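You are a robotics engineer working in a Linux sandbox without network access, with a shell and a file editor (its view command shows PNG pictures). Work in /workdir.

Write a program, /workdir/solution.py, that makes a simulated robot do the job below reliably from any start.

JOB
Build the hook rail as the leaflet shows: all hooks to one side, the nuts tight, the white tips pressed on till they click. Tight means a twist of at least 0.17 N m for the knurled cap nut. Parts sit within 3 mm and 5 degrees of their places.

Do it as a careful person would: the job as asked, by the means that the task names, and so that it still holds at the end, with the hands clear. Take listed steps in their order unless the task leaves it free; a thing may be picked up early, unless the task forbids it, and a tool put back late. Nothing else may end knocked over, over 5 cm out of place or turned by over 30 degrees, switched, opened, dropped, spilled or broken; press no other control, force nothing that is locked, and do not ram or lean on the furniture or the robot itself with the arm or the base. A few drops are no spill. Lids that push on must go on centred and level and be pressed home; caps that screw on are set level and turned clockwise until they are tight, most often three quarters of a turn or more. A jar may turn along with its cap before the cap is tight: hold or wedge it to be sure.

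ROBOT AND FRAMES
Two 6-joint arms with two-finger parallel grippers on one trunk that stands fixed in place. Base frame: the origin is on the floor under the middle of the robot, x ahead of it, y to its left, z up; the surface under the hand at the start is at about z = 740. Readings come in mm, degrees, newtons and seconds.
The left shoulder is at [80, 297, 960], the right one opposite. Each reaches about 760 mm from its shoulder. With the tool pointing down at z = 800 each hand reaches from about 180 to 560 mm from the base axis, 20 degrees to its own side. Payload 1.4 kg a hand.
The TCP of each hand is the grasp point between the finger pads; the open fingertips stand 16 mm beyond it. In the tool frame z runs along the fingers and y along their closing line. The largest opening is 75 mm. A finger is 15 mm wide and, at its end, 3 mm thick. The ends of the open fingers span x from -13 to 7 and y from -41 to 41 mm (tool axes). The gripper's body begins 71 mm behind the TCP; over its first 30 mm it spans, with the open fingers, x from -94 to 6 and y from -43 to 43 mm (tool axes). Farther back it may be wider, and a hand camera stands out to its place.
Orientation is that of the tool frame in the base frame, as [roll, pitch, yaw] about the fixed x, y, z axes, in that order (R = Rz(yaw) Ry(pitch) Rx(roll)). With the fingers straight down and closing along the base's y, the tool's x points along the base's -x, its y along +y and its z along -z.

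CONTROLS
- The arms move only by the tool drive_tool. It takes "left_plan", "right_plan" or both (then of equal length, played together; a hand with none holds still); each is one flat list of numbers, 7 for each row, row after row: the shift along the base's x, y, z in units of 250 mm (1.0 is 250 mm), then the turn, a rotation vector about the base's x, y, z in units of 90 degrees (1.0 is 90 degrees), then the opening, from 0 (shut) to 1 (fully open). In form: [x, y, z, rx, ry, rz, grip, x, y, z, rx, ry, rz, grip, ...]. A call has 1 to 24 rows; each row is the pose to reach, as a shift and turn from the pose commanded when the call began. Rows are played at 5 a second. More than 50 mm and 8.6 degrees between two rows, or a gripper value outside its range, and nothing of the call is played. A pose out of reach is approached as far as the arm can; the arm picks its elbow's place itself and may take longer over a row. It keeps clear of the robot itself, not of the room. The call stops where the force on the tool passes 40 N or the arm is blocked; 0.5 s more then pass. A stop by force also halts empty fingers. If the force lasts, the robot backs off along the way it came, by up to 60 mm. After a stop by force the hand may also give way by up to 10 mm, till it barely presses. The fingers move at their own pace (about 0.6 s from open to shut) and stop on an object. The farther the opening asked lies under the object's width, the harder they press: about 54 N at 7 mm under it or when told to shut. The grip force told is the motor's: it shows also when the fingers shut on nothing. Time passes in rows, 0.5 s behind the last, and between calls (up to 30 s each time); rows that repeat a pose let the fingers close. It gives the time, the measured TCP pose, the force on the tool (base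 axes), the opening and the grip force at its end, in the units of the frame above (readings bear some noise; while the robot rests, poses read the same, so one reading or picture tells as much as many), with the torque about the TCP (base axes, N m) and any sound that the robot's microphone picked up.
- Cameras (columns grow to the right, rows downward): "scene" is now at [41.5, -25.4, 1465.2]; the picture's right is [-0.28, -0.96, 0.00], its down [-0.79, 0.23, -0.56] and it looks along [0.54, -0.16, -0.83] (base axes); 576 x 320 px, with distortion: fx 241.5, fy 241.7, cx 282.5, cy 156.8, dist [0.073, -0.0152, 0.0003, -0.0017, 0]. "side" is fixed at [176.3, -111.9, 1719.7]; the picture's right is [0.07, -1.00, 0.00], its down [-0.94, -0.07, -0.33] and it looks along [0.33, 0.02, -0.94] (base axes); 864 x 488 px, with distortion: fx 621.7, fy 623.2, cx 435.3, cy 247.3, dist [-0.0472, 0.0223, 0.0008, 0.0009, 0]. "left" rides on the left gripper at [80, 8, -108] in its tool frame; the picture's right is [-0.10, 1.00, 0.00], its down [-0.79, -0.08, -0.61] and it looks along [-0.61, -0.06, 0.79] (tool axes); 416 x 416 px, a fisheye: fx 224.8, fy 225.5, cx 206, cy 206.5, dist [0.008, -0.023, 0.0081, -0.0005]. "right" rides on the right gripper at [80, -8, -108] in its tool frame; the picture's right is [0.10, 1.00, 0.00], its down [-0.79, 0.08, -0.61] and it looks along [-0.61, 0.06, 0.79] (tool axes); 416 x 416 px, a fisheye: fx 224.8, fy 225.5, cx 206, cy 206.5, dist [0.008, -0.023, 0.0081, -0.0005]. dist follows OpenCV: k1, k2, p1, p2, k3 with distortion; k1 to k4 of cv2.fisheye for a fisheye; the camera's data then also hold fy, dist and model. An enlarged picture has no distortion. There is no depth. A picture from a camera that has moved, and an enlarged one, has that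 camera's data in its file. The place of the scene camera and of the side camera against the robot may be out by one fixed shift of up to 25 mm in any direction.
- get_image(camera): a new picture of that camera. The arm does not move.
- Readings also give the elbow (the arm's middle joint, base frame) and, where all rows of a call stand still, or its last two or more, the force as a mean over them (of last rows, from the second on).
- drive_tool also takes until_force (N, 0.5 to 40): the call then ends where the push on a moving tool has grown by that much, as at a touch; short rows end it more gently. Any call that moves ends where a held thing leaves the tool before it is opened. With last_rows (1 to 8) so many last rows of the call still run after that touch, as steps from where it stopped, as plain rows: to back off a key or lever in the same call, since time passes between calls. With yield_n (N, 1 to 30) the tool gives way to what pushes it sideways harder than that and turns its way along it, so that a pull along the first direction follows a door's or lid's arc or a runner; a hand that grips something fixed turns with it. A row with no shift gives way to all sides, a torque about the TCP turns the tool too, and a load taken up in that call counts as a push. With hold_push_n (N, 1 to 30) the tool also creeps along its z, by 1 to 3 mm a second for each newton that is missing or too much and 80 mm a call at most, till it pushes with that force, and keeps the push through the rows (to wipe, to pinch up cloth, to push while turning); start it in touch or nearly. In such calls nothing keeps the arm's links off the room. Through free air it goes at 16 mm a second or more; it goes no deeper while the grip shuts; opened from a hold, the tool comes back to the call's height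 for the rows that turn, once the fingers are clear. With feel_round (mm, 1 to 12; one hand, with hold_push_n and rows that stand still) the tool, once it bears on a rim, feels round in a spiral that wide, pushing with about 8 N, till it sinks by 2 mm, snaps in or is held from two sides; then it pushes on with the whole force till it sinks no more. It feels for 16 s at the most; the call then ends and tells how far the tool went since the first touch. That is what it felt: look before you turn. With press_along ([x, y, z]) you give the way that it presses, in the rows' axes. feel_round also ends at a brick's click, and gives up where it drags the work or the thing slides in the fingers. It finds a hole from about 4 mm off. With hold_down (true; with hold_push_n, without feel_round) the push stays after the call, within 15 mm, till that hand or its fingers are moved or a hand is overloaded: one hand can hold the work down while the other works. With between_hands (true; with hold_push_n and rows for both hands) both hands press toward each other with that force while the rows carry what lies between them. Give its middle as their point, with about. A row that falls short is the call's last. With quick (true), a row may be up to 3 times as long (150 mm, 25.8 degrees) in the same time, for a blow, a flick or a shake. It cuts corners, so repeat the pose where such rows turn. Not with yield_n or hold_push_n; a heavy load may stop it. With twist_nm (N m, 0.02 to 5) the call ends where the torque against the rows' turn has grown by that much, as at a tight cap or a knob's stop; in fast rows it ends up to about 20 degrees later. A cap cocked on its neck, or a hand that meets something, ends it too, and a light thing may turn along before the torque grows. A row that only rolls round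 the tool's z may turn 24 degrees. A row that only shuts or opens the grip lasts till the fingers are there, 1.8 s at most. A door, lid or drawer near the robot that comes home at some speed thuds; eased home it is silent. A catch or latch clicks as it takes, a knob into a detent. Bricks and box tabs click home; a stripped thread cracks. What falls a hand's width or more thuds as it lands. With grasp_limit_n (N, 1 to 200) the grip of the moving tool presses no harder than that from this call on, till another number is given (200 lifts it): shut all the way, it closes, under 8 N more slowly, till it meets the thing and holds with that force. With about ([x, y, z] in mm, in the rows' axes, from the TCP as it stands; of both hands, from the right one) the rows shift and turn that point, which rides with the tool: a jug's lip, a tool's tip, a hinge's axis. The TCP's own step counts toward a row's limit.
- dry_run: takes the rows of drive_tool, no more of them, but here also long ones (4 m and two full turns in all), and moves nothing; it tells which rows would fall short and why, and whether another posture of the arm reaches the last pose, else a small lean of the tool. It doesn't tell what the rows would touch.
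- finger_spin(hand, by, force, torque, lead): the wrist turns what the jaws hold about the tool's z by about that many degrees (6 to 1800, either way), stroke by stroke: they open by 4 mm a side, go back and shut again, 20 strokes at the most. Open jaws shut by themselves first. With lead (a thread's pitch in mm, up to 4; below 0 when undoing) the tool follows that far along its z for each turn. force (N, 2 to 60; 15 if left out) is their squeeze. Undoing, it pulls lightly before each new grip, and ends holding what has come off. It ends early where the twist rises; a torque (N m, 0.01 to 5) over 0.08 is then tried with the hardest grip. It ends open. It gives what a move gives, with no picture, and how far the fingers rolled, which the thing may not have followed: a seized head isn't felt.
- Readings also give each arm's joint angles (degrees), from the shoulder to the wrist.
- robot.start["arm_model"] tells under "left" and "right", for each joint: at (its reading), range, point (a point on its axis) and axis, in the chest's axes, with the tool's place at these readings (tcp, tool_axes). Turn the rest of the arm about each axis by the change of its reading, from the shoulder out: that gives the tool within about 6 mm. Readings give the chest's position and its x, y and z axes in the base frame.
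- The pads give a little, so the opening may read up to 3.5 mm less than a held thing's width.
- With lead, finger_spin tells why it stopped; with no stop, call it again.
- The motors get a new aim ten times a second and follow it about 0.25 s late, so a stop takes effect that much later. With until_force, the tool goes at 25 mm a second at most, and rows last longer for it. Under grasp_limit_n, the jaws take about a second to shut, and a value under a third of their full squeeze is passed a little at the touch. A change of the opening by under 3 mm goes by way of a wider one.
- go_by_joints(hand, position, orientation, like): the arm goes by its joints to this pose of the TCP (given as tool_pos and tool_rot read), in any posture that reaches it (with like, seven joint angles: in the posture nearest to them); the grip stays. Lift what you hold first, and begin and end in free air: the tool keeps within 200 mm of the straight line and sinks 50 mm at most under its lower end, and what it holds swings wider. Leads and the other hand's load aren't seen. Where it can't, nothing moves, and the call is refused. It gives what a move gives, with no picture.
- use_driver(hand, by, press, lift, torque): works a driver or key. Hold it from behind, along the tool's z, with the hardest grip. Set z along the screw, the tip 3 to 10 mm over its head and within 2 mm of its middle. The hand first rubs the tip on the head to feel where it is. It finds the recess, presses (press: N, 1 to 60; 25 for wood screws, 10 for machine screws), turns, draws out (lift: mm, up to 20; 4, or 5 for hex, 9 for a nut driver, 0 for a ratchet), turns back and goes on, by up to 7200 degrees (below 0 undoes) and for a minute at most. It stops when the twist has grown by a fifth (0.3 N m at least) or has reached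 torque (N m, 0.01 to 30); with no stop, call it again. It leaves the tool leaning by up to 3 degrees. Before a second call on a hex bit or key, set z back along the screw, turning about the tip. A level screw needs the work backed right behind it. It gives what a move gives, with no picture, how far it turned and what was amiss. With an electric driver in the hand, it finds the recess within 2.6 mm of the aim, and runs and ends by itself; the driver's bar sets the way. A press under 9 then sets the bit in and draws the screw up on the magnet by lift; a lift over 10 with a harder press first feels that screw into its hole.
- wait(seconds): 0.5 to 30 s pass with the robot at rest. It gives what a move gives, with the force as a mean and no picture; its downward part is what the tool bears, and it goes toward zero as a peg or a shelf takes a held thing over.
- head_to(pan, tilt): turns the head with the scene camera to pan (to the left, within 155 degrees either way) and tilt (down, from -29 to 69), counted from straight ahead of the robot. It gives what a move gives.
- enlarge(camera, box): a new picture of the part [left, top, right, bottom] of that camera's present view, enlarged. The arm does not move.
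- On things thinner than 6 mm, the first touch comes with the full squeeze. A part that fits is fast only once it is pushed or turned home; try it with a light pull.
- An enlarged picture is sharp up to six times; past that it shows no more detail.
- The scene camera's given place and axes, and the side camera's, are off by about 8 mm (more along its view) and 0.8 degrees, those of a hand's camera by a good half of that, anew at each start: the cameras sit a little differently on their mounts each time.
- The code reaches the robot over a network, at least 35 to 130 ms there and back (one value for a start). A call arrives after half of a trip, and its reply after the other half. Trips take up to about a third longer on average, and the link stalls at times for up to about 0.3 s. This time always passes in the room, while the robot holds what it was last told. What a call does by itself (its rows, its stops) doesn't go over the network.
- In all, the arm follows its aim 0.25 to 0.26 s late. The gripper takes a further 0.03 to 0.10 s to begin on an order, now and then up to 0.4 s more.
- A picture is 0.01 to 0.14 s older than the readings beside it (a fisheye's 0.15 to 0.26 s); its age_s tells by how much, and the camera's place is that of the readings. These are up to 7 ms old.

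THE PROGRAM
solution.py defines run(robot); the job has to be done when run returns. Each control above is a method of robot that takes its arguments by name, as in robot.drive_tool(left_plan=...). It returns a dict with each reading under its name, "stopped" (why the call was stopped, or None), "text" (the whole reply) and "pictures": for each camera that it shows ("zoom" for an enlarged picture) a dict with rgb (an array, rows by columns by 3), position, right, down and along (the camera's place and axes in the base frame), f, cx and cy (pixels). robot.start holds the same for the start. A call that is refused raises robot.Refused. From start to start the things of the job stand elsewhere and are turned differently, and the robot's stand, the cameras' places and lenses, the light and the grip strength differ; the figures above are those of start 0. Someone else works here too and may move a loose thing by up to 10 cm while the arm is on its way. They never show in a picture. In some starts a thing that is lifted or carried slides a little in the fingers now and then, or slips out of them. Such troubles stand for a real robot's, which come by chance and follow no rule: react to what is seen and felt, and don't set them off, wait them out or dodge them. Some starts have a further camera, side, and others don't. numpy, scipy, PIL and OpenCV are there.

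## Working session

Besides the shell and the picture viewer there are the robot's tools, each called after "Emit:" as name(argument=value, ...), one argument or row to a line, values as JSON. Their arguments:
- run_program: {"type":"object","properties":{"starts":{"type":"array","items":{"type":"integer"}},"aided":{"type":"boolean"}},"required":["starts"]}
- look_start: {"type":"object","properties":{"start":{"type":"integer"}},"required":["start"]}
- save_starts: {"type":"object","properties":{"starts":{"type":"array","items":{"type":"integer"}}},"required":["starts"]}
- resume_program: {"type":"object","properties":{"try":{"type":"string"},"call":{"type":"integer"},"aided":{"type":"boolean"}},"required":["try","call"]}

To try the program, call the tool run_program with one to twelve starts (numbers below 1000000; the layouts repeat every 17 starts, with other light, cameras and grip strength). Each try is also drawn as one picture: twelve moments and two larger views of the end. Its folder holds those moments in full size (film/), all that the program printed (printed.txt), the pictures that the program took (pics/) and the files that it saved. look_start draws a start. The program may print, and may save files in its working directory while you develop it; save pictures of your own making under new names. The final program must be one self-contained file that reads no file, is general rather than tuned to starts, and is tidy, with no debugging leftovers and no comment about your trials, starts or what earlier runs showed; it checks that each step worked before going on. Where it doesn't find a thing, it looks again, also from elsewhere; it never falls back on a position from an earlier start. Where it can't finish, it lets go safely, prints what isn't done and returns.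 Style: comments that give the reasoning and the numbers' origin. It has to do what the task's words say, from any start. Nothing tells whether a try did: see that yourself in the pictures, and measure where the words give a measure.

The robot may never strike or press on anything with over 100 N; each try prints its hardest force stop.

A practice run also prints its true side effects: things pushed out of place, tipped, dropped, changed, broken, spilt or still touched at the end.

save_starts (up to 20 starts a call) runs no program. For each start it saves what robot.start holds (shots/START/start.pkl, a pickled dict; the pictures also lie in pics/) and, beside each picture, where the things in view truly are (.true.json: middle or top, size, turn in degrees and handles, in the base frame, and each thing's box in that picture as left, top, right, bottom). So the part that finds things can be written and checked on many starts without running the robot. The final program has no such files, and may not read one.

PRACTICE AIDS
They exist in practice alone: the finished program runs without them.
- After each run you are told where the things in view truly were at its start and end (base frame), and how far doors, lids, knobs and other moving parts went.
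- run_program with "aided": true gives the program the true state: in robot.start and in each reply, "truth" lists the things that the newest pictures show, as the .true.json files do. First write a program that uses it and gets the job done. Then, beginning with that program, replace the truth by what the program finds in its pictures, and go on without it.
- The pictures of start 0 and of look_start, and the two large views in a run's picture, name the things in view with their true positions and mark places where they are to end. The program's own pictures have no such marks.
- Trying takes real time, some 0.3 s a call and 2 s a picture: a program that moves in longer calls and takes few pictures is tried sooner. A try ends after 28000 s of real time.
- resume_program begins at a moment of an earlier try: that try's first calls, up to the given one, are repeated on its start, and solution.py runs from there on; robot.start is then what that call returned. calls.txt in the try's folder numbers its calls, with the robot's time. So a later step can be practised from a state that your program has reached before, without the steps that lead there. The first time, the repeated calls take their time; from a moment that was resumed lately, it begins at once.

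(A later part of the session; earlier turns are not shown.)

Emit:
run_program(
  starts=[0],
)

```text
start 0: the program ran to its end; ended at 38 s after 50 calls; force stops 0; side effects: none; picture: runs/003_start0/film.png
truly, at the start (base frame, mm): wall plate middle [487.0, -138.0, 768.0], turned -90.0 degrees; face bar middle [575.0, -70.0, 757.0], turned -81.0 degrees; rail spacer middle [523.0, 303.0, 748.0], turned -119.0 degrees; rail hook middle [403.0, -452.0, 760.0], turned -122.0 degrees; rail spacer middle [493.0, 129.0, 748.0], turned 161.0 degrees; rail hook middle [586.0, -410.0, 760.0], turned -82.0 degrees; rail spacer middle [556.0, 154.0, 748.0], turned 39.0 degrees; rail hook middle [341.0, -45.0, 760.0], turned -179.0 degrees; rail spacer middle [620.0, 281.0, 748.0], turned 179.0 degrees; rail hook middle [467.0, -377.0, 760.0], turned 100.0 degrees; knurled cap nut middle [711.0, 160.0, 751.0], turned 44.0 degrees; hook tip middle [293.0, -337.0, 748.0], turned 42.0 degrees; knurled cap nut middle [448.0, 168.0, 751.0], turned 7.0 degrees; hook tip middle [377.0, -276.0, 748.0], turned -166.0 degrees; knurled cap nut middle [443.0, 219.0, 751.0], turned 146.0 degrees; hook tip middle [276.0, 68.0, 748.0], turned -169.0 degrees
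truly, at the end (base frame, mm): wall plate middle [487.0, -138.0, 768.0], turned -90.0 degrees; face bar middle [575.0, -70.0, 757.0], turned -81.0 degrees; rail spacer middle [523.0, 303.0, 748.0], turned -119.0 degrees; rail hook middle [403.0, -452.0, 760.0], turned -122.0 degrees; rail spacer middle [493.0, 129.0, 748.0], turned 161.0 degrees; rail hook middle [586.0, -410.0, 760.0], turned -82.0 degrees; rail spacer middle [556.0, 154.0, 748.0], turned 39.0 degrees; rail hook middle [341.0, -45.0, 760.0], turned -179.0 degrees; rail spacer middle [620.0, 281.0, 748.0], turned 179.0 degrees; rail hook middle [467.0, -377.0, 760.0], turned 100.0 degrees; knurled cap nut middle [711.0, 160.0, 751.0], turned 44.0 degrees; hook tip middle [293.0, -337.0, 748.0], turned 42.0 degrees; knurled cap nut middle [448.0, 168.0, 751.0], turned 7.0 degrees; hook tip middle [377.0, -276.0, 748.0], turned -166.0 degrees; knurled cap nut middle [443.0, 219.0, 751.0], turned 146.0 degrees; hook tip middle [276.0, 68.0, 748.0], turned -169.0 degrees
-0.02] q [14.3, 54.7, 0.0, 57.1, 68.7, 90.0, 14.5] None [] t 24.7 0.61
go [ 486. -181.  836.] err [-0.9  0.6  1.2] [-0.1  0.3 -0.3] F [-0.8, -0.2, 0.7] [0.0, 0.0, -0.03] q [14.3, 54.7, 0.0, 57.0, 68.6, 90.0, 14.5] None [] t 25.5 0.67
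go [ 486. -181.  834.] err [-1.1  0.6  0.9] [ 0.   0.3 -0.3] F [1.6, 0.9, 0.9] [0.02, 0.04, -0.03] q [14.3, 54.7, 0.0, 57.6, 68.0, 90.0, 14.5] None [] t 26.3 0.61
go [ 486. -181.  832.] err [-0.5  0.5  2. ] [ 0.   0.3 -0.3] F [-3.4, 0.0, 0.0] [-0.01, 0.04, -0.03] q [14.3, 55.0, 0.0, 57.4, 68.0, 90.0, 14.5] None [] t 27.1 0.52
time_s: 29.6
left_tool_pos: [354.6, 247.5, 955.9]
left_tool_rot: [179.7, 0.4, 179.8]
left_wrist_force: [0.3, 0.3, 0.2]
left_mean force: [0.12, -0.07, -0.08]
left_moment: [0.01, 0.0, -0.01]
left_width: 75.0
left_finger_force: 0.0
left_joint angles: [9.0, 15.3, 0.0, 92.6, 71.8, 90.3, 8.8]
left_elbow: [148.9, 286.0, 1215.1]
right_tool_pos: [485.6, -180.5, 834.0]
right_tool_rot: [180.0, -0.3, 179.7]
right_wrist_force: [-1.9, 0.0, 0.6]
right_mean force: [-2.96, -0.61, 0.03]
right_moment: [0.02, 0.01, -0.06]
right_width: 75.0
right_finger_force: 0.1
right_joint angles: [14.2, 55.0, 0.0, 57.3, 68.0, 90.0, 14.5]
right_elbow: [288.9, -242.0, 1111.9]
chest position: [0.1, -0.0, 959.8]
chest axes: [[1.0, 0.0, 0.0], [0.0, 1.0, 0.0], [0.0, 0.0, 1.0]]
head pan, tilt: [-16.2, 55.8]
go [ 486. -181.  832.] err [-0.1  0.2  0.8] [ 0.   0.2 -0.2] F [-1.1, -1.0, 0.2] [0.05, 0.0, 0.0] q [14.2, 55.0, 0.0, 57.6, 67.6, 89.9, 14.3] None [] t 30.9 1.15
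go [ 486. -181.  832.] err [-0.1  0.1  0.9] [ 0.   0.2 -0.2] F [-2.4, -0.8, 0.1] [-0.01, -0.03, 0.0] q [14.2, 55.0, 0.0, 57.6, 67.6, 89.9, 14.3] None [] t 31.6 0.55
go [ 486. -181.  832.] err [0.  0.3 0.9] [ 0.   0.2 -0.1] F [-0.4, 0.8, -0.4] [0.0, 0.01, -0.01] q [14.2, 55.0, 0.0, 57.6, 67.6, 89.9, 14.3] None [] t 32.7 0.62
go [ 486. -181.  832.] err [0.  0.3 0.9] [ 0.   0.2 -0.1] F [0.0, 1.1, -0.5] [-0.01, -0.01, 0.01] q [14.2, 55.0, 0.0, 57.6, 67.6, 89.9, 14.3] None [] t 33.5 0.5
go [ 380. -230.  820.] err [-1.   0.1  0.1] [-0.02  0.36 -0.4 ] F [1.6, 0.8, 0.2] [0.01, -0.02, -0.02] q [17.5, 28.2, 0.0, 107.3, 44.9, 89.9, -42.1] None [] t 35.8 1.24
go [ 350. -230.  830.] err [ 0.4 -1.3 -0.3] [-0.5  -0.06 -0.28] F [-2.3, 1.0, 1.4] [-0.08, -0.02, -0.02] q [-5.7, 19.5, 0.0, 124.9, 42.0, 40.8, -98.4] None [] t 38.2 1.18
right hand would fall short: row 1 (row 1: joint 4 at its end (1 is at the shoulder); short by 142.0 mm and 0.0 degrees; no clear posture reaches the last pose from here)
```

```bash
cd /workdir; d=$(ls -d runs/*|tail -1); echo $d; cat $d/printed.txt; ls $d/pics
```

```text
runs/003_start0
go [ 400. -180.  900.] err [-1.5  0.   1.3] [-0.   0.2  0.2] F [-2.3, -1.4, -0.8] [-0.04, 0.0, 0.03] q [17.4, 30.4, 0.0, 83.9, 65.9, 89.9, 17.2] None [] t 2.2 1.74
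time_s: 2.2
left_tool_pos: [354.5, 247.5, 955.9]
left_tool_rot: [179.7, 0.3, 179.8]
left_wrist_force: [-0.2, 0.5, -0.9]
left_moment: [-0.02, 0.0, -0.03]
left_width: 75.0
left_finger_force: 0.1
left_joint angles: [9.0, 15.3, 0.0, 92.6, 71.8, 90.3, 8.8]
left_elbow: [148.9, 286.0, 1215.1]
right_tool_pos: [398.5, -180.0, 901.3]
right_tool_rot: [-180.0, -0.2, -179.8]
right_wrist_force: [-2.3, -1.4, -0.8]
right_moment: [-0.04, 0.0, 0.03]
right_width: 75.0
right_finger_force: 0.1
right_joint angles: [17.4, 30.4, 0.0, 83.9, 65.9, 89.9, 17.2]
right_elbow: [207.1, -254.0, 1187.9]
right joints allow a turn about the tool's z of: [100.0, -140.0]
chest position: [0.1, -0.0, 959.8]
chest axes: [[1.0, 0.0, 0.0], [0.0, 1.0, 0.0], [0.0, 0.0, 1.0]]
head pan, tilt: [-16.2, 55.8]
dict_keys(['stopped', 'text', 'time_s', 'left_tool_pos', 'left_tool_rot', 'left_wrist_force', 'left_moment', 'left_width', 'left_finger_force', 'left_joint angles', 'left_elbow', 'right_tool_pos', 'right_tool_rot', 'right_wrist_force', 'right_moment', 'right_width', 'right_finger_force', 'right_joint angles', 'right_elbow', "right joints allow a turn about the tool's z of", 'chest position', 'chest axes', 'head pan, tilt', 'pictures'])
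taken 1.1163911819458008
go [ 487. -180.  830.] err [ 0.2 -0.4  1.4] [ 0.1 -0.1 -0.3] F [-4.9, -2.3, 0.4] [0.06, -0.01, -0.08] q [14.2, 55.1, 0.0, 57.7, 67.1, 89.9, 14.5] None [] t 3.5 0.89
2.78 times; it has an f, cx and cy of its own 0.7431528568267822 {'position': array([ 407.1, -187.2,  937.5]), 'right': array([-0.09,  1.  ,  0.  ]), 'down': array([0.79, 0.07, 0.61]), 'along': array([ 0.61,  0.06, -0.79]), 'f': 625.1, 'cx': 207.8, 'cy': 209.4, 'age_s': 0.236, 'rgb': (416, 416, 3)}
0.87 times; it has an f, cx and cy of its own 0.7595186233520508 {'position': array([ 407.1, -187.3,  937.5]), 'right': array([-0.09,  1.  ,  0.  ]), 'down': array([0.79, 0.07, 0.61]), 'along': array([ 0.61,  0.06, -0.79]), 'f': 195.7, 'cx': 209.9, 'cy': 211.0, 'age_s': 0.226, 'rgb': (416, 416, 3)}
2.16 times; it has an f, cx and cy of its own 0.6599864959716797 {'position': array([ 407.1, -187.3,  937.6]), 'right': array([-0.09,  1.  ,  0.  ]), 'down': array([0.79, 0.07, 0.61]), 'along': array([ 0.61,  0.06, -0.79]), 'f': 486.3, 'cx': 663.7, 'cy': 229.8, 'age_s': 0.226, 'rgb': (416, 416, 3)}
0.5793261528015137
go [ 488. -180.  830.] err [1.4 0.1 1.7] [ 0.1 -0.2 -0.3] F [-4.8, -1.0, -0.8] [0.02, -0.06, -0.02] q [14.2, 55.6, 0.0, 56.5, 67.6, 89.9, 14.5] None [] t 4.8 0.47
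go [ 489. -180.  830.] err [0.6 0.1 1.8] [ 0.1 -0.3 -0.3] F [-2.8, -0.8, 0.1] [0.02, 0.0, -0.04] q [14.2, 55.6, 0.0, 56.5, 67.5, 89.9, 14.5] None [] t 5.5 0.45
go [ 490. -180.  830.] err [0.9 0.6 0. ] [ 0.1 -0.2 -0.3] F [-4.4, -1.6, 0.3] [0.06, 0.0, -0.01] q [14.2, 56.3, 0.0, 55.7, 67.8, 89.9, 14.5] None [] t 6.3 0.91
go [ 491. -180.  830.] err [ 0.6  0.8 -0.4] [ 0.1 -0.2 -0.3] F [-3.0, 0.0, -0.7] [0.03, -0.01, 0.0] q [14.2, 56.5, 0.0, 55.4, 67.9, 90.0, 14.5] None [] t 7.1 0.49
go [ 490. -180.  830.] err [ 1.1  0.5 -0.4] [ 0.1 -0.1 -0.3] F [1.3, 0.8, -0.2] [0.01, 0.02, -0.03] q [14.2, 56.4, 0.0, 55.6, 67.9, 90.0, 14.5] None [] t 7.9 0.54
go [ 489. -180.  830.] err [-0.6  0.5 -1.8] [ 0.   0.3 -0.2] F [5.3, 1.9, -1.3] [0.05, 0.01, 0.01] q [14.3, 56.2, 0.0, 56.3, 67.8, 89.9, 14.5] None [] t 8.7 0.48
go [ 488. -180.  830.] err [-1.6  0.2 -1.9] [-0.1  0.5 -0.2] F [4.1, 1.2, -0.7] [0.01, 0.05, 0.01] q [14.3, 55.8, 0.0, 57.2, 67.4, 90.0, 14.5] None [] t 9.5 0.48
go [ 487. -180.  830.] err [-0.6  0.1 -1.4] [-0.1  0.4 -0.2] F [3.5, 0.4, -0.6] [0.0, 0.02, -0.02] q [14.3, 55.7, 0.0, 57.3, 67.5, 90.0, 14.5] None [] t 10.3 0.47
go [ 486. -180.  830.] err [-0.8  0.8 -0.4] [-0.1  0.4 -0.1] F [4.1, 1.3, -0.3] [0.03, 0.02, 0.01] q [14.4, 55.3, 0.0, 57.7, 67.4, 90.0, 14.5] None [] t 11.1 0.5
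go [ 486. -179.  830.] err [-0.8  0.4 -0.6] [-0.1  0.4 -0.1] F [-1.2, 0.1, 0.0] [0.02, 0.04, 0.01] q [14.5, 55.4, 0.0, 57.6, 67.4, 90.0, 14.5] None [] t 11.9 1.06
go [ 486. -178.  830.] err [-0.3  0.  -0.1] [ 0.   0.3 -0. ] F [-2.2, -0.4, -0.4] [0.0, 0.04, 0.01] q [14.5, 55.4, 0.0, 57.5, 67.4, 90.0, 14.5] None [] t 12.7 0.54
go [ 486. -177.  830.] err [-0.6 -0.2  0.1] [-0.   0.3  0.1] F [0.8, 0.0, -0.6] [-0.03, 0.01, 0.01] q [14.7, 55.4, 0.0, 57.5, 67.4, 90.0, 14.6] None [] t 13.5 0.75
go [ 486. -176.  830.] err [0.2 0.2 0.7] [0.  0.  0.2] F [1.8, 0.8, 0.4] [0.02, 0.0, 0.0] q [14.8, 55.4, 0.0, 57.3, 67.4, 90.0, 14.6] None [] t 14.3 0.73
go [ 486. -177.  830.] err [-0.4  0.6  0.3] [-0.   0.2  0.1] F [2.2, -0.2, 0.7] [0.02, 0.02, -0.02] q [14.7, 55.4, 0.0, 57.4, 67.4, 90.0, 14.6] None [] t 15.1 0.74
go [ 486. -178.  830.] err [0.2 0.1 0.2] [-0.   0.2 -0. ] F [1.3, 0.6, -0.1] [0.06, 0.01, 0.0] q [14.5, 55.4, 0.0, 57.4, 67.4, 90.0, 14.6] None [] t 15.9 0.72
go [ 486. -179.  830.] err [-1.3  0.7 -0.7] [-0.1  0.4 -0.1] F [3.9, 0.6, -0.7] [0.0, -0.01, -0.01] q [14.5, 55.3, 0.0, 57.8, 67.3, 90.0, 14.6] None [] t 16.7 0.62
go [ 486. -180.  830.] err [-0.9  0.6 -0.7] [-0.1  0.4 -0.2] F [0.5, 0.5, 0.1] [0.0, 0.03, -0.05] q [14.4, 55.4, 0.0, 57.7, 67.3, 90.0, 14.6] None [] t 17.5 1.13
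go [ 486. -181.  830.] err [-0.2  1.1 -0.4] [ 0.   0.3 -0.2] F [-0.6, 0.7, -0.1] [-0.01, 0.03, -0.04] q [14.3, 55.3, 0.0, 57.8, 67.3, 90.0, 14.6] None [] t 18.3 0.63
go [ 486. -181.  831.] err [-0.3  0.6 -0.9] [ 0.   0.3 -0.3] F [1.7, 0.8, -1.0] [-0.01, 0.03, -0.06] q [14.2, 55.2, 0.0, 57.8, 67.3, 90.0, 14.5] None [] t 19.1 0.66
go [ 486. -181.  832.] err [-0.7  1.3 -1.2] [ 0.   0.3 -0.2] F [3.7, 0.8, -0.2] [0.02, 0.02, -0.04] q [14.3, 55.1, 0.0, 57.9, 67.3, 90.0, 14.6] None [] t 19.9 0.53
go [ 486. -181.  833.] err [-0.6  0.9 -1.5] [ 0.   0.3 -0.3] F [-0.2, -0.4, -1.8] [0.02, -0.01, -0.02] q [14.3, 55.0, 0.0, 57.8, 67.4, 90.0, 14.6] None [] t 20.7 0.51
go [ 486. -181.  834.] err [ 0.7  1.3 -0.7] [ 0.   0.1 -0.3] F [-1.2, -0.8, -1.0] [0.01, -0.02, 0.01] q [14.3, 55.1, 0.0, 57.3, 67.7, 90.0, 14.6] None [] t 21.5 0.55
go [ 486. -181.  836.] err [ 0.   1.1 -0.7] [ 0.   0.1 -0.3] F [3.0, 0.3, -1.1] [0.01, 0.03, -0.01] q [14.3, 54.9, 0.0, 57.0, 68.2, 90.0, 14.5] None [] t 22.3 0.52
go [ 486. -181.  838.] err [-0.7  0.9 -0.9] [ 0.   0.2 -0.3] F [0.2, -0.3, -0.9] [0.04, -0.04, -0.02] q [14.3, 54.8, 0.0, 57.0, 68.4, 90.0, 14.5] None [] t 23.1 0.97
go [ 486. -181.  840.] err [ 0.1  0.8 -1.2] [ 0.   0.1 -0.3] F [2.7, 0.2, -0.8] [0.04, -0.01, -0.01] q [14.3, 54.8, 0.0, 56.5, 68.8, 90.0, 14.5] None [] t 23.9 0.61
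go [ 486. -181.  838.] err [-1.4  0.6 -0.3] [-0.1  0.4 -0.3] F [4.7, 1.1, -0.1] [0.02, -0.01, -0.02] q [14.3, 54.7, 0.0, 57.1, 68.7, 90.0, 14.5] None [] t 24.7 0.61
go [ 486. -181.  836.] err [-0.9  0.6  1.2] [-0.1  0.3 -0.3] F [-0.8, -0.2, 0.7] [0.0, 0.0, -0.03] q [14.3, 54.7, 0.0, 57.0, 68.6, 90.0, 14.5] None [] t 25.5 0.67
go [ 486. -181.  834.] err [-1.1  0.6  0.9] [ 0.   0.3 -0.3] F [1.6, 0.9, 0.9] [0.02, 0.04, -0.03] q [14.3, 54.7, 0.0, 57.6, 68.0, 90.0, 14.5] None [] t 26.3 0.61
go [ 486. -181.  832.] err [-0.5  0.5  2. ] [ 0.   0.3 -0.3] F [-3.4, 0.0, 0.0] [-0.01, 0.04, -0.03] q [14.3, 55.0, 0.0, 57.4, 68.0, 90.0, 14.5] None [] t 27.1 0.52
time_s: 29.6
left_tool_pos: [354.6, 247.5, 955.9]
left_tool_rot: [179.7, 0.4, 179.8]
left_wrist_force: [0.3, 0.3, 0.2]
left_mean force: [0.12, -0.07, -0.08]
left_moment: [0.01, 0.0, -0.01]
left_width: 75.0
left_finger_force: 0.0
left_joint angles: [9.0, 15.3, 0.0, 92.6, 71.8, 90.3, 8.8]
left_elbow: [148.9, 286.0, 1215.1]
right_tool_pos: [485.6, -180.5, 834.0]
right_tool_rot: [180.0, -0.3, 179.7]
right_wrist_force: [-1.9, 0.0, 0.6]
right_mean force: [-2.96, -0.61, 0.03]
right_moment: [0.02, 0.01, -0.06]
right_width: 75.0
right_finger_force: 0.1
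right_joint angles: [14.2, 55.0, 0.0, 57.3, 68.0, 90.0, 14.5]
right_elbow: [288.9, -242.0, 1111.9]
chest position: [0.1, -0.0, 959.8]
chest axes: [[1.0, 0.0, 0.0], [0.0, 1.0, 0.0], [0.0, 0.0, 1.0]]
head pan, tilt: [-16.2, 55.8]
go [ 486. -181.  832.] err [-0.1  0.2  0.8] [ 0.   0.2 -0.2] F [-1.1, -1.0, 0.2] [0.05, 0.0, 0.0] q [14.2, 55.0, 0.0, 57.6, 67.6, 89.9, 14.3] None [] t 30.9 1.15
go [ 486. -181.  832.] err [-0.1  0.1  0.9] [ 0.   0.2 -0.2] F [-2.4, -0.8, 0.1] [-0.01, -0.03, 0.0] q [14.2, 55.0, 0.0, 57.6, 67.6, 89.9, 14.3] None [] t 31.6 0.55
go [ 486. -181.  832.] err [0.  0.3 0.9] [ 0.   0.2 -0.1] F [-0.4, 0.8, -0.4] [0.0, 0.01, -0.01] q [14.2, 55.0, 0.0, 57.6, 67.6, 89.9, 14.3] None [] t 32.7 0.62
go [ 486. -181.  832.] err [0.  0.3 0.9] [ 0.   0.2 -0.1] F [0.0, 1.1, -0.5] [-0.01, -0.01, 0.01] q [14.2, 55.0, 0.0, 57.6, 67.6, 89.9, 14.3] None [] t 33.5 0.5
go [ 380. -230.  820.] err [-1.   0.1  0.1] [-0.02  0.36 -0.4 ] F [1.6, 0.8, 0.2] [0.01, -0.02, -0.02] q [17.5, 28.2, 0.0, 107.3, 44.9, 89.9, -42.1] None [] t 35.8 1.24
go [ 350. -230.  830.] err [ 0.4 -1.3 -0.3] [-0.5  -0.06 -0.28] F [-2.3, 1.0, 1.4] [-0.08, -0.02, -0.02] q [-5.7, 19.5, 0.0, 124.9, 42.0, 40.8, -98.4] None [] t 38.2 1.18
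right hand would fall short: row 1 (row 1: joint 4 at its end (1 is at the shoulder); short by 142.0 mm and 0.0 degrees; no clear posture reaches the last pose from here)
000_left.json
000_left.png
000_right.json
000_right.png
000_scene.json
000_scene.png
000_side.json
000_side.png
002_right.json
002_right.png
004_right.json
004_right.png
005_zoom.json
005_zoom.png
006_zoom.json
006_zoom.png
007_zoom.json
007_zoom.png
008_zoom.json
008_zoom.png
046_zoom.json
046_zoom.png
049_zoom.json
049_zoom.png
052_zoom.json
052_zoom.png
053_right.json
053_right.png
055_zoom.json
055_zoom.png
```

```bash
cd /workdir; cat > mont.py <<'EOF'
import sys
from PIL import Image, ImageDraw
def mont(files,out,cols=3,scale=1.0):
    ims=[Image.open(f).convert('RGB') for f in files]
    ims=[i.resize((int(i.width*scale),int(i.height*scale)),Image.LANCZOS) for i in ims]
    w=max(i.width for i in ims);h=max(i.height for i in ims)
    W=Image.new('RGB',(w*min(cols,len(ims)),h*((len(ims)+cols-1)//cols)))
    for k,(i,f) in enumerate(zip(ims,files)):
        ImageDraw.Draw(i).text((2,2),f.split('/')[-1][:-4],fill=(255,255,0))
        W.paste(i,(w*(k%cols),h*(k//cols)))
    W.save(out)
if __name__=='__main__':
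    mont(sys.argv[3:],'/workdir/pics/m.png',int(sys.argv[1]),float(sys.argv[2]))
EOF
cd runs/003_start0/pics; python3 /workdir/mont.py 4 1 002_right.png 004_right.png 005_zoom.png 006_zoom.png 007_zoom.png 046_zoom.png 049_zoom.png 053_right.png; cp /workdir/pics/m.png /workdir/pics/m1.png;  python3 /workdir/mont.py 3 1 008_zoom.png 052_zoom.png 055_zoom.png; cat 005_zoom.json 007_zoom.json
```

```text
{"position": [407.1, -187.2, 937.5], "right": [-0.0941, 0.9955, 0.0008], "down": [0.7856, 0.0737, 0.6144], "along": [0.6116, 0.0585, -0.789], "f": 625.1, "cx": 207.8, "cy": 209.4, "age_s": 0.236}{"position": [407.1, -187.3, 937.6], "right": [-0.0941, 0.9955, 0.0008], "down": [0.7854, 0.0737, 0.6146], "along": [0.6118, 0.0584, -0.7888], "f": 486.3, "cx": 663.7, "cy": 229.8, "age_s": 0.226}
```

View /workdir/pics/m1.png

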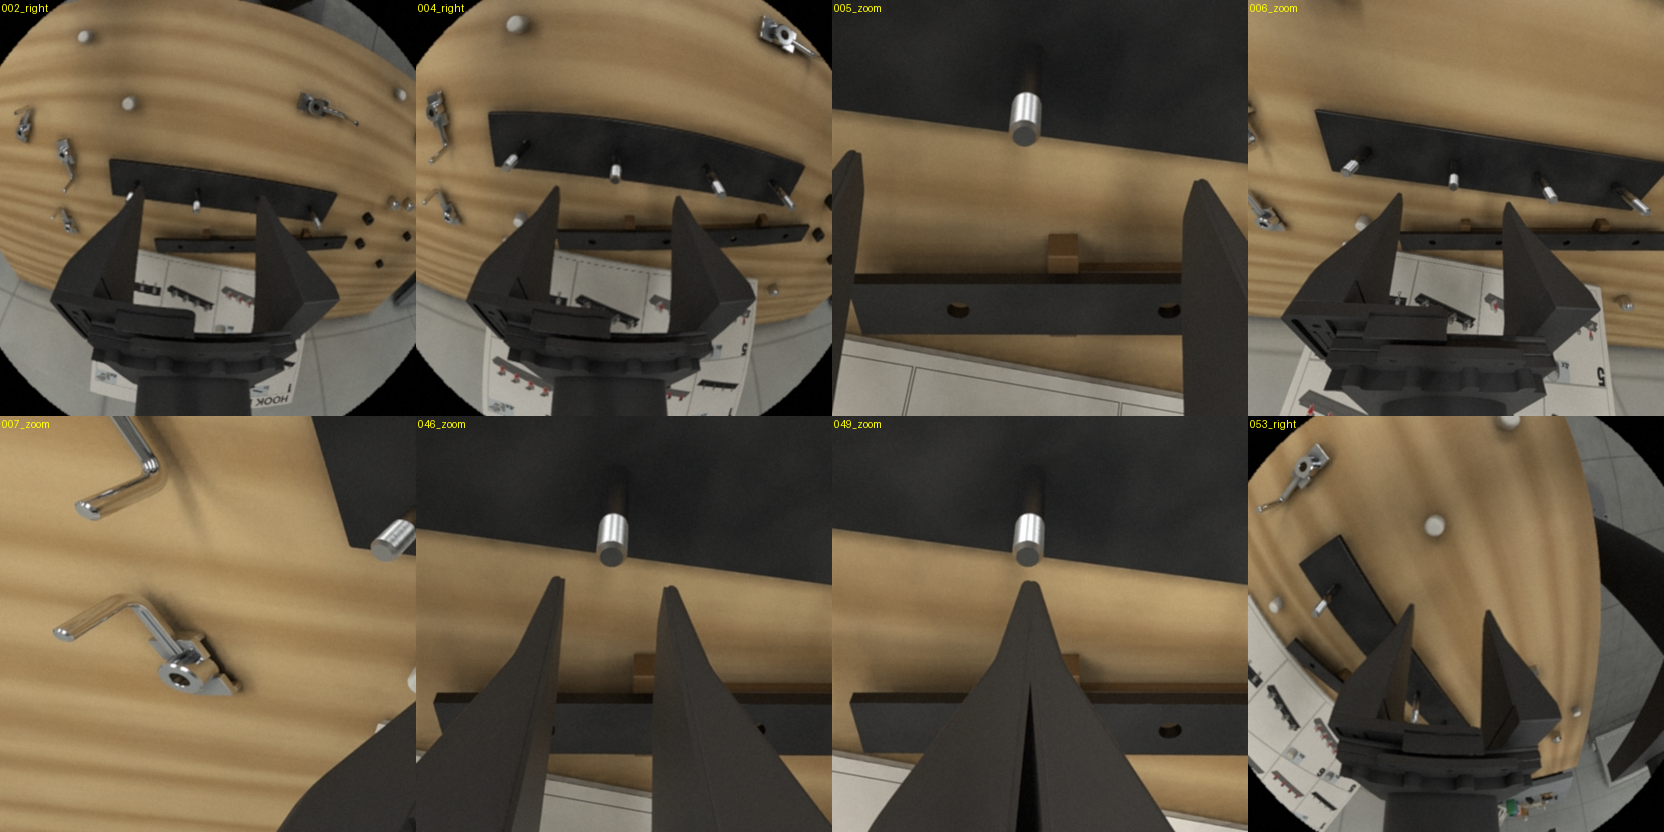

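View /workdir/pics/m.png

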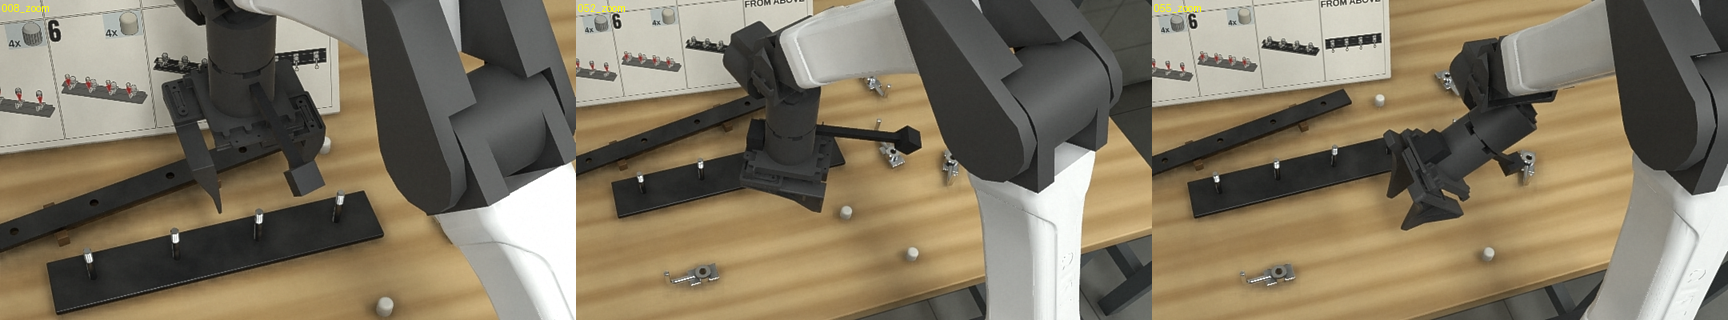

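```bash
cd /workdir; cat > dev0.py <<'EOF'
import numpy as np, time, pickle, cv2
from scipy.spatial.transform import Rotation as Rot
np.set_printoptions(precision=2,suppress=True,linewidth=160)
def rpy(a): return Rot.from_euler('xyz',a,degrees=True).as_matrix()
DOWN=np.diag([-1.,1,-1])
def Rz(a): return Rot.from_euler('z',a,degrees=True).as_matrix()
def Ry(a): return Rot.from_euler('y',a,degrees=True).as_matrix()
def Rx(a): return Rot.from_euler('x',a,degrees=True).as_matrix()
LOG=[]
class Arm:
    def __init__(s,robot,h):
        s.r=robot;s.h=h;st=robot.start
        s.p=np.array(st[h+'_tool_pos']);s.R=rpy(st[h+'_tool_rot']);s.g=1.;s.last=st
    def go(s,p,R=None,g=None,step=40,v=False,**kw):
        p=np.array(p,float);R=s.R if R is None else R;g=s.g if g is None else g
        rv=Rot.from_matrix(R@s.R.T).as_rotvec(degrees=True);d=p-s.p
        n=int(max(1,np.ceil(np.linalg.norm(d)/step),np.ceil(np.linalg.norm(rv)/8)))
        rows=[]
        for i in range(1,n+1): rows+=list(d*i/n/250)+list(rv*i/n/90)+[g]
        r=s.r.drive_tool(**{s.h+'_plan':[float(x) for x in rows]},**kw)
        s.p,s.R,s.g=p,R,g
        mp=np.array(r[s.h+'_tool_pos']);mR=rpy(r[s.h+'_tool_rot'])
        if v or r['stopped']: print('go',p,'err',mp-p,Rot.from_matrix(mR@R.T).as_rotvec(degrees=True),'F',r[s.h+'_wrist_force'],r[s.h+'_moment'],r['stopped'],'t',r['time_s'])
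        s.last=r
        return r
def project(c,P):
    X=(np.atleast_2d(P)-c['position'])@np.array([c['right'],c['down'],c['along']]).T
    if c.get('model')=='fisheye':
        r=np.hypot(X[:,0],X[:,1]);th=np.arctan2(r,X[:,2]);k=c['dist']
        td=th*(1+k[0]*th**2+k[1]*th**4+k[2]*th**6+k[3]*th**8);x=X[:,:2]*(td/np.maximum(r,1e-9))[:,None]
    else:
        x=X[:,:2]/X[:,2:]
        if 'dist' in c:
            k=c['dist'];r2=(x**2).sum(1)[:,None];x=x*(1+k[0]*r2+k[1]*r2**2)
    return x*[c['f'],c.get('fy',c['f'])]+[c['cx'],c['cy']]
def zoom_at(robot,name,c,P,w):
    u,v=project(c,P)[0];H,W=c['rgb'].shape[:2];h=w*H/W
    return robot.enlarge(camera=name,box=[int(u-w/2),int(v-h/2),int(u+w/2),int(v+h/2)])
EOF
cat dev0.py > solution.py; cat >> solution.py <<'EOF'
def run(robot):
    st=robot.start;T=st['truth'];side=st['pictures']['side']
    A=Arm(robot,'right');L=Arm(robot,'left')
    L.go([300,330,960],DOWN)
    pl=np.array([t for t in T if t['name']=='wall plate'][0]['centre'])
    if abs(pl[0]-407)<1:
        for t in T:
            if t['name']=='rail hook': r=zoom_at(robot,'side',side,t['centre'],144);print([x['name'] for x in r['truth']])
        zoom_at(robot,'side',side,[407,-328,770],144)
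        zoom_at(robot,'side',side,[600,-150,850],500)
        A.go([350,-420,960],DOWN,g=0.3)
        zoom_at(robot,'side',side,[370,-420,1000],200)
        zoom_at(robot,'side',side,[360,-420,970],144)
        zoom_at(robot,'side',side,[370,-420,1100],600)
        A.go([350,-420,960],Rz(-80)@DOWN,g=0.3)
        zoom_at(robot,'side',side,[350,-420,1000],200)
        A.go([350,-320,960],DOWN,g=1)
    out=[]
    rng=np.random.default_rng(1)
    for i in range(22):
        while True:
            p=pl+[rng.uniform(-130,0),rng.uniform(-160,140),0];p[2]=rng.uniform(835,900)
            yaw=rng.uniform(-50,50) if i>5 else 0;tilt=rng.uniform(-8,25) if i>5 else 0
            R=Rz(yaw)@Ry(-tilt)@DOWN
            if np.linalg.norm((p-240*R[:,2]-44*R[:,0]-[60,-300,0])[:2])<500: break
        A.go(p,R,v=True);robot.wait(seconds=0.5)
        r=robot.get_image(camera='right')
        out.append((A.last,r['pictures']['right']))
    pickle.dump((T,out),open('cal.pkl','wb'))
EOF
```

```text
(no output)
```

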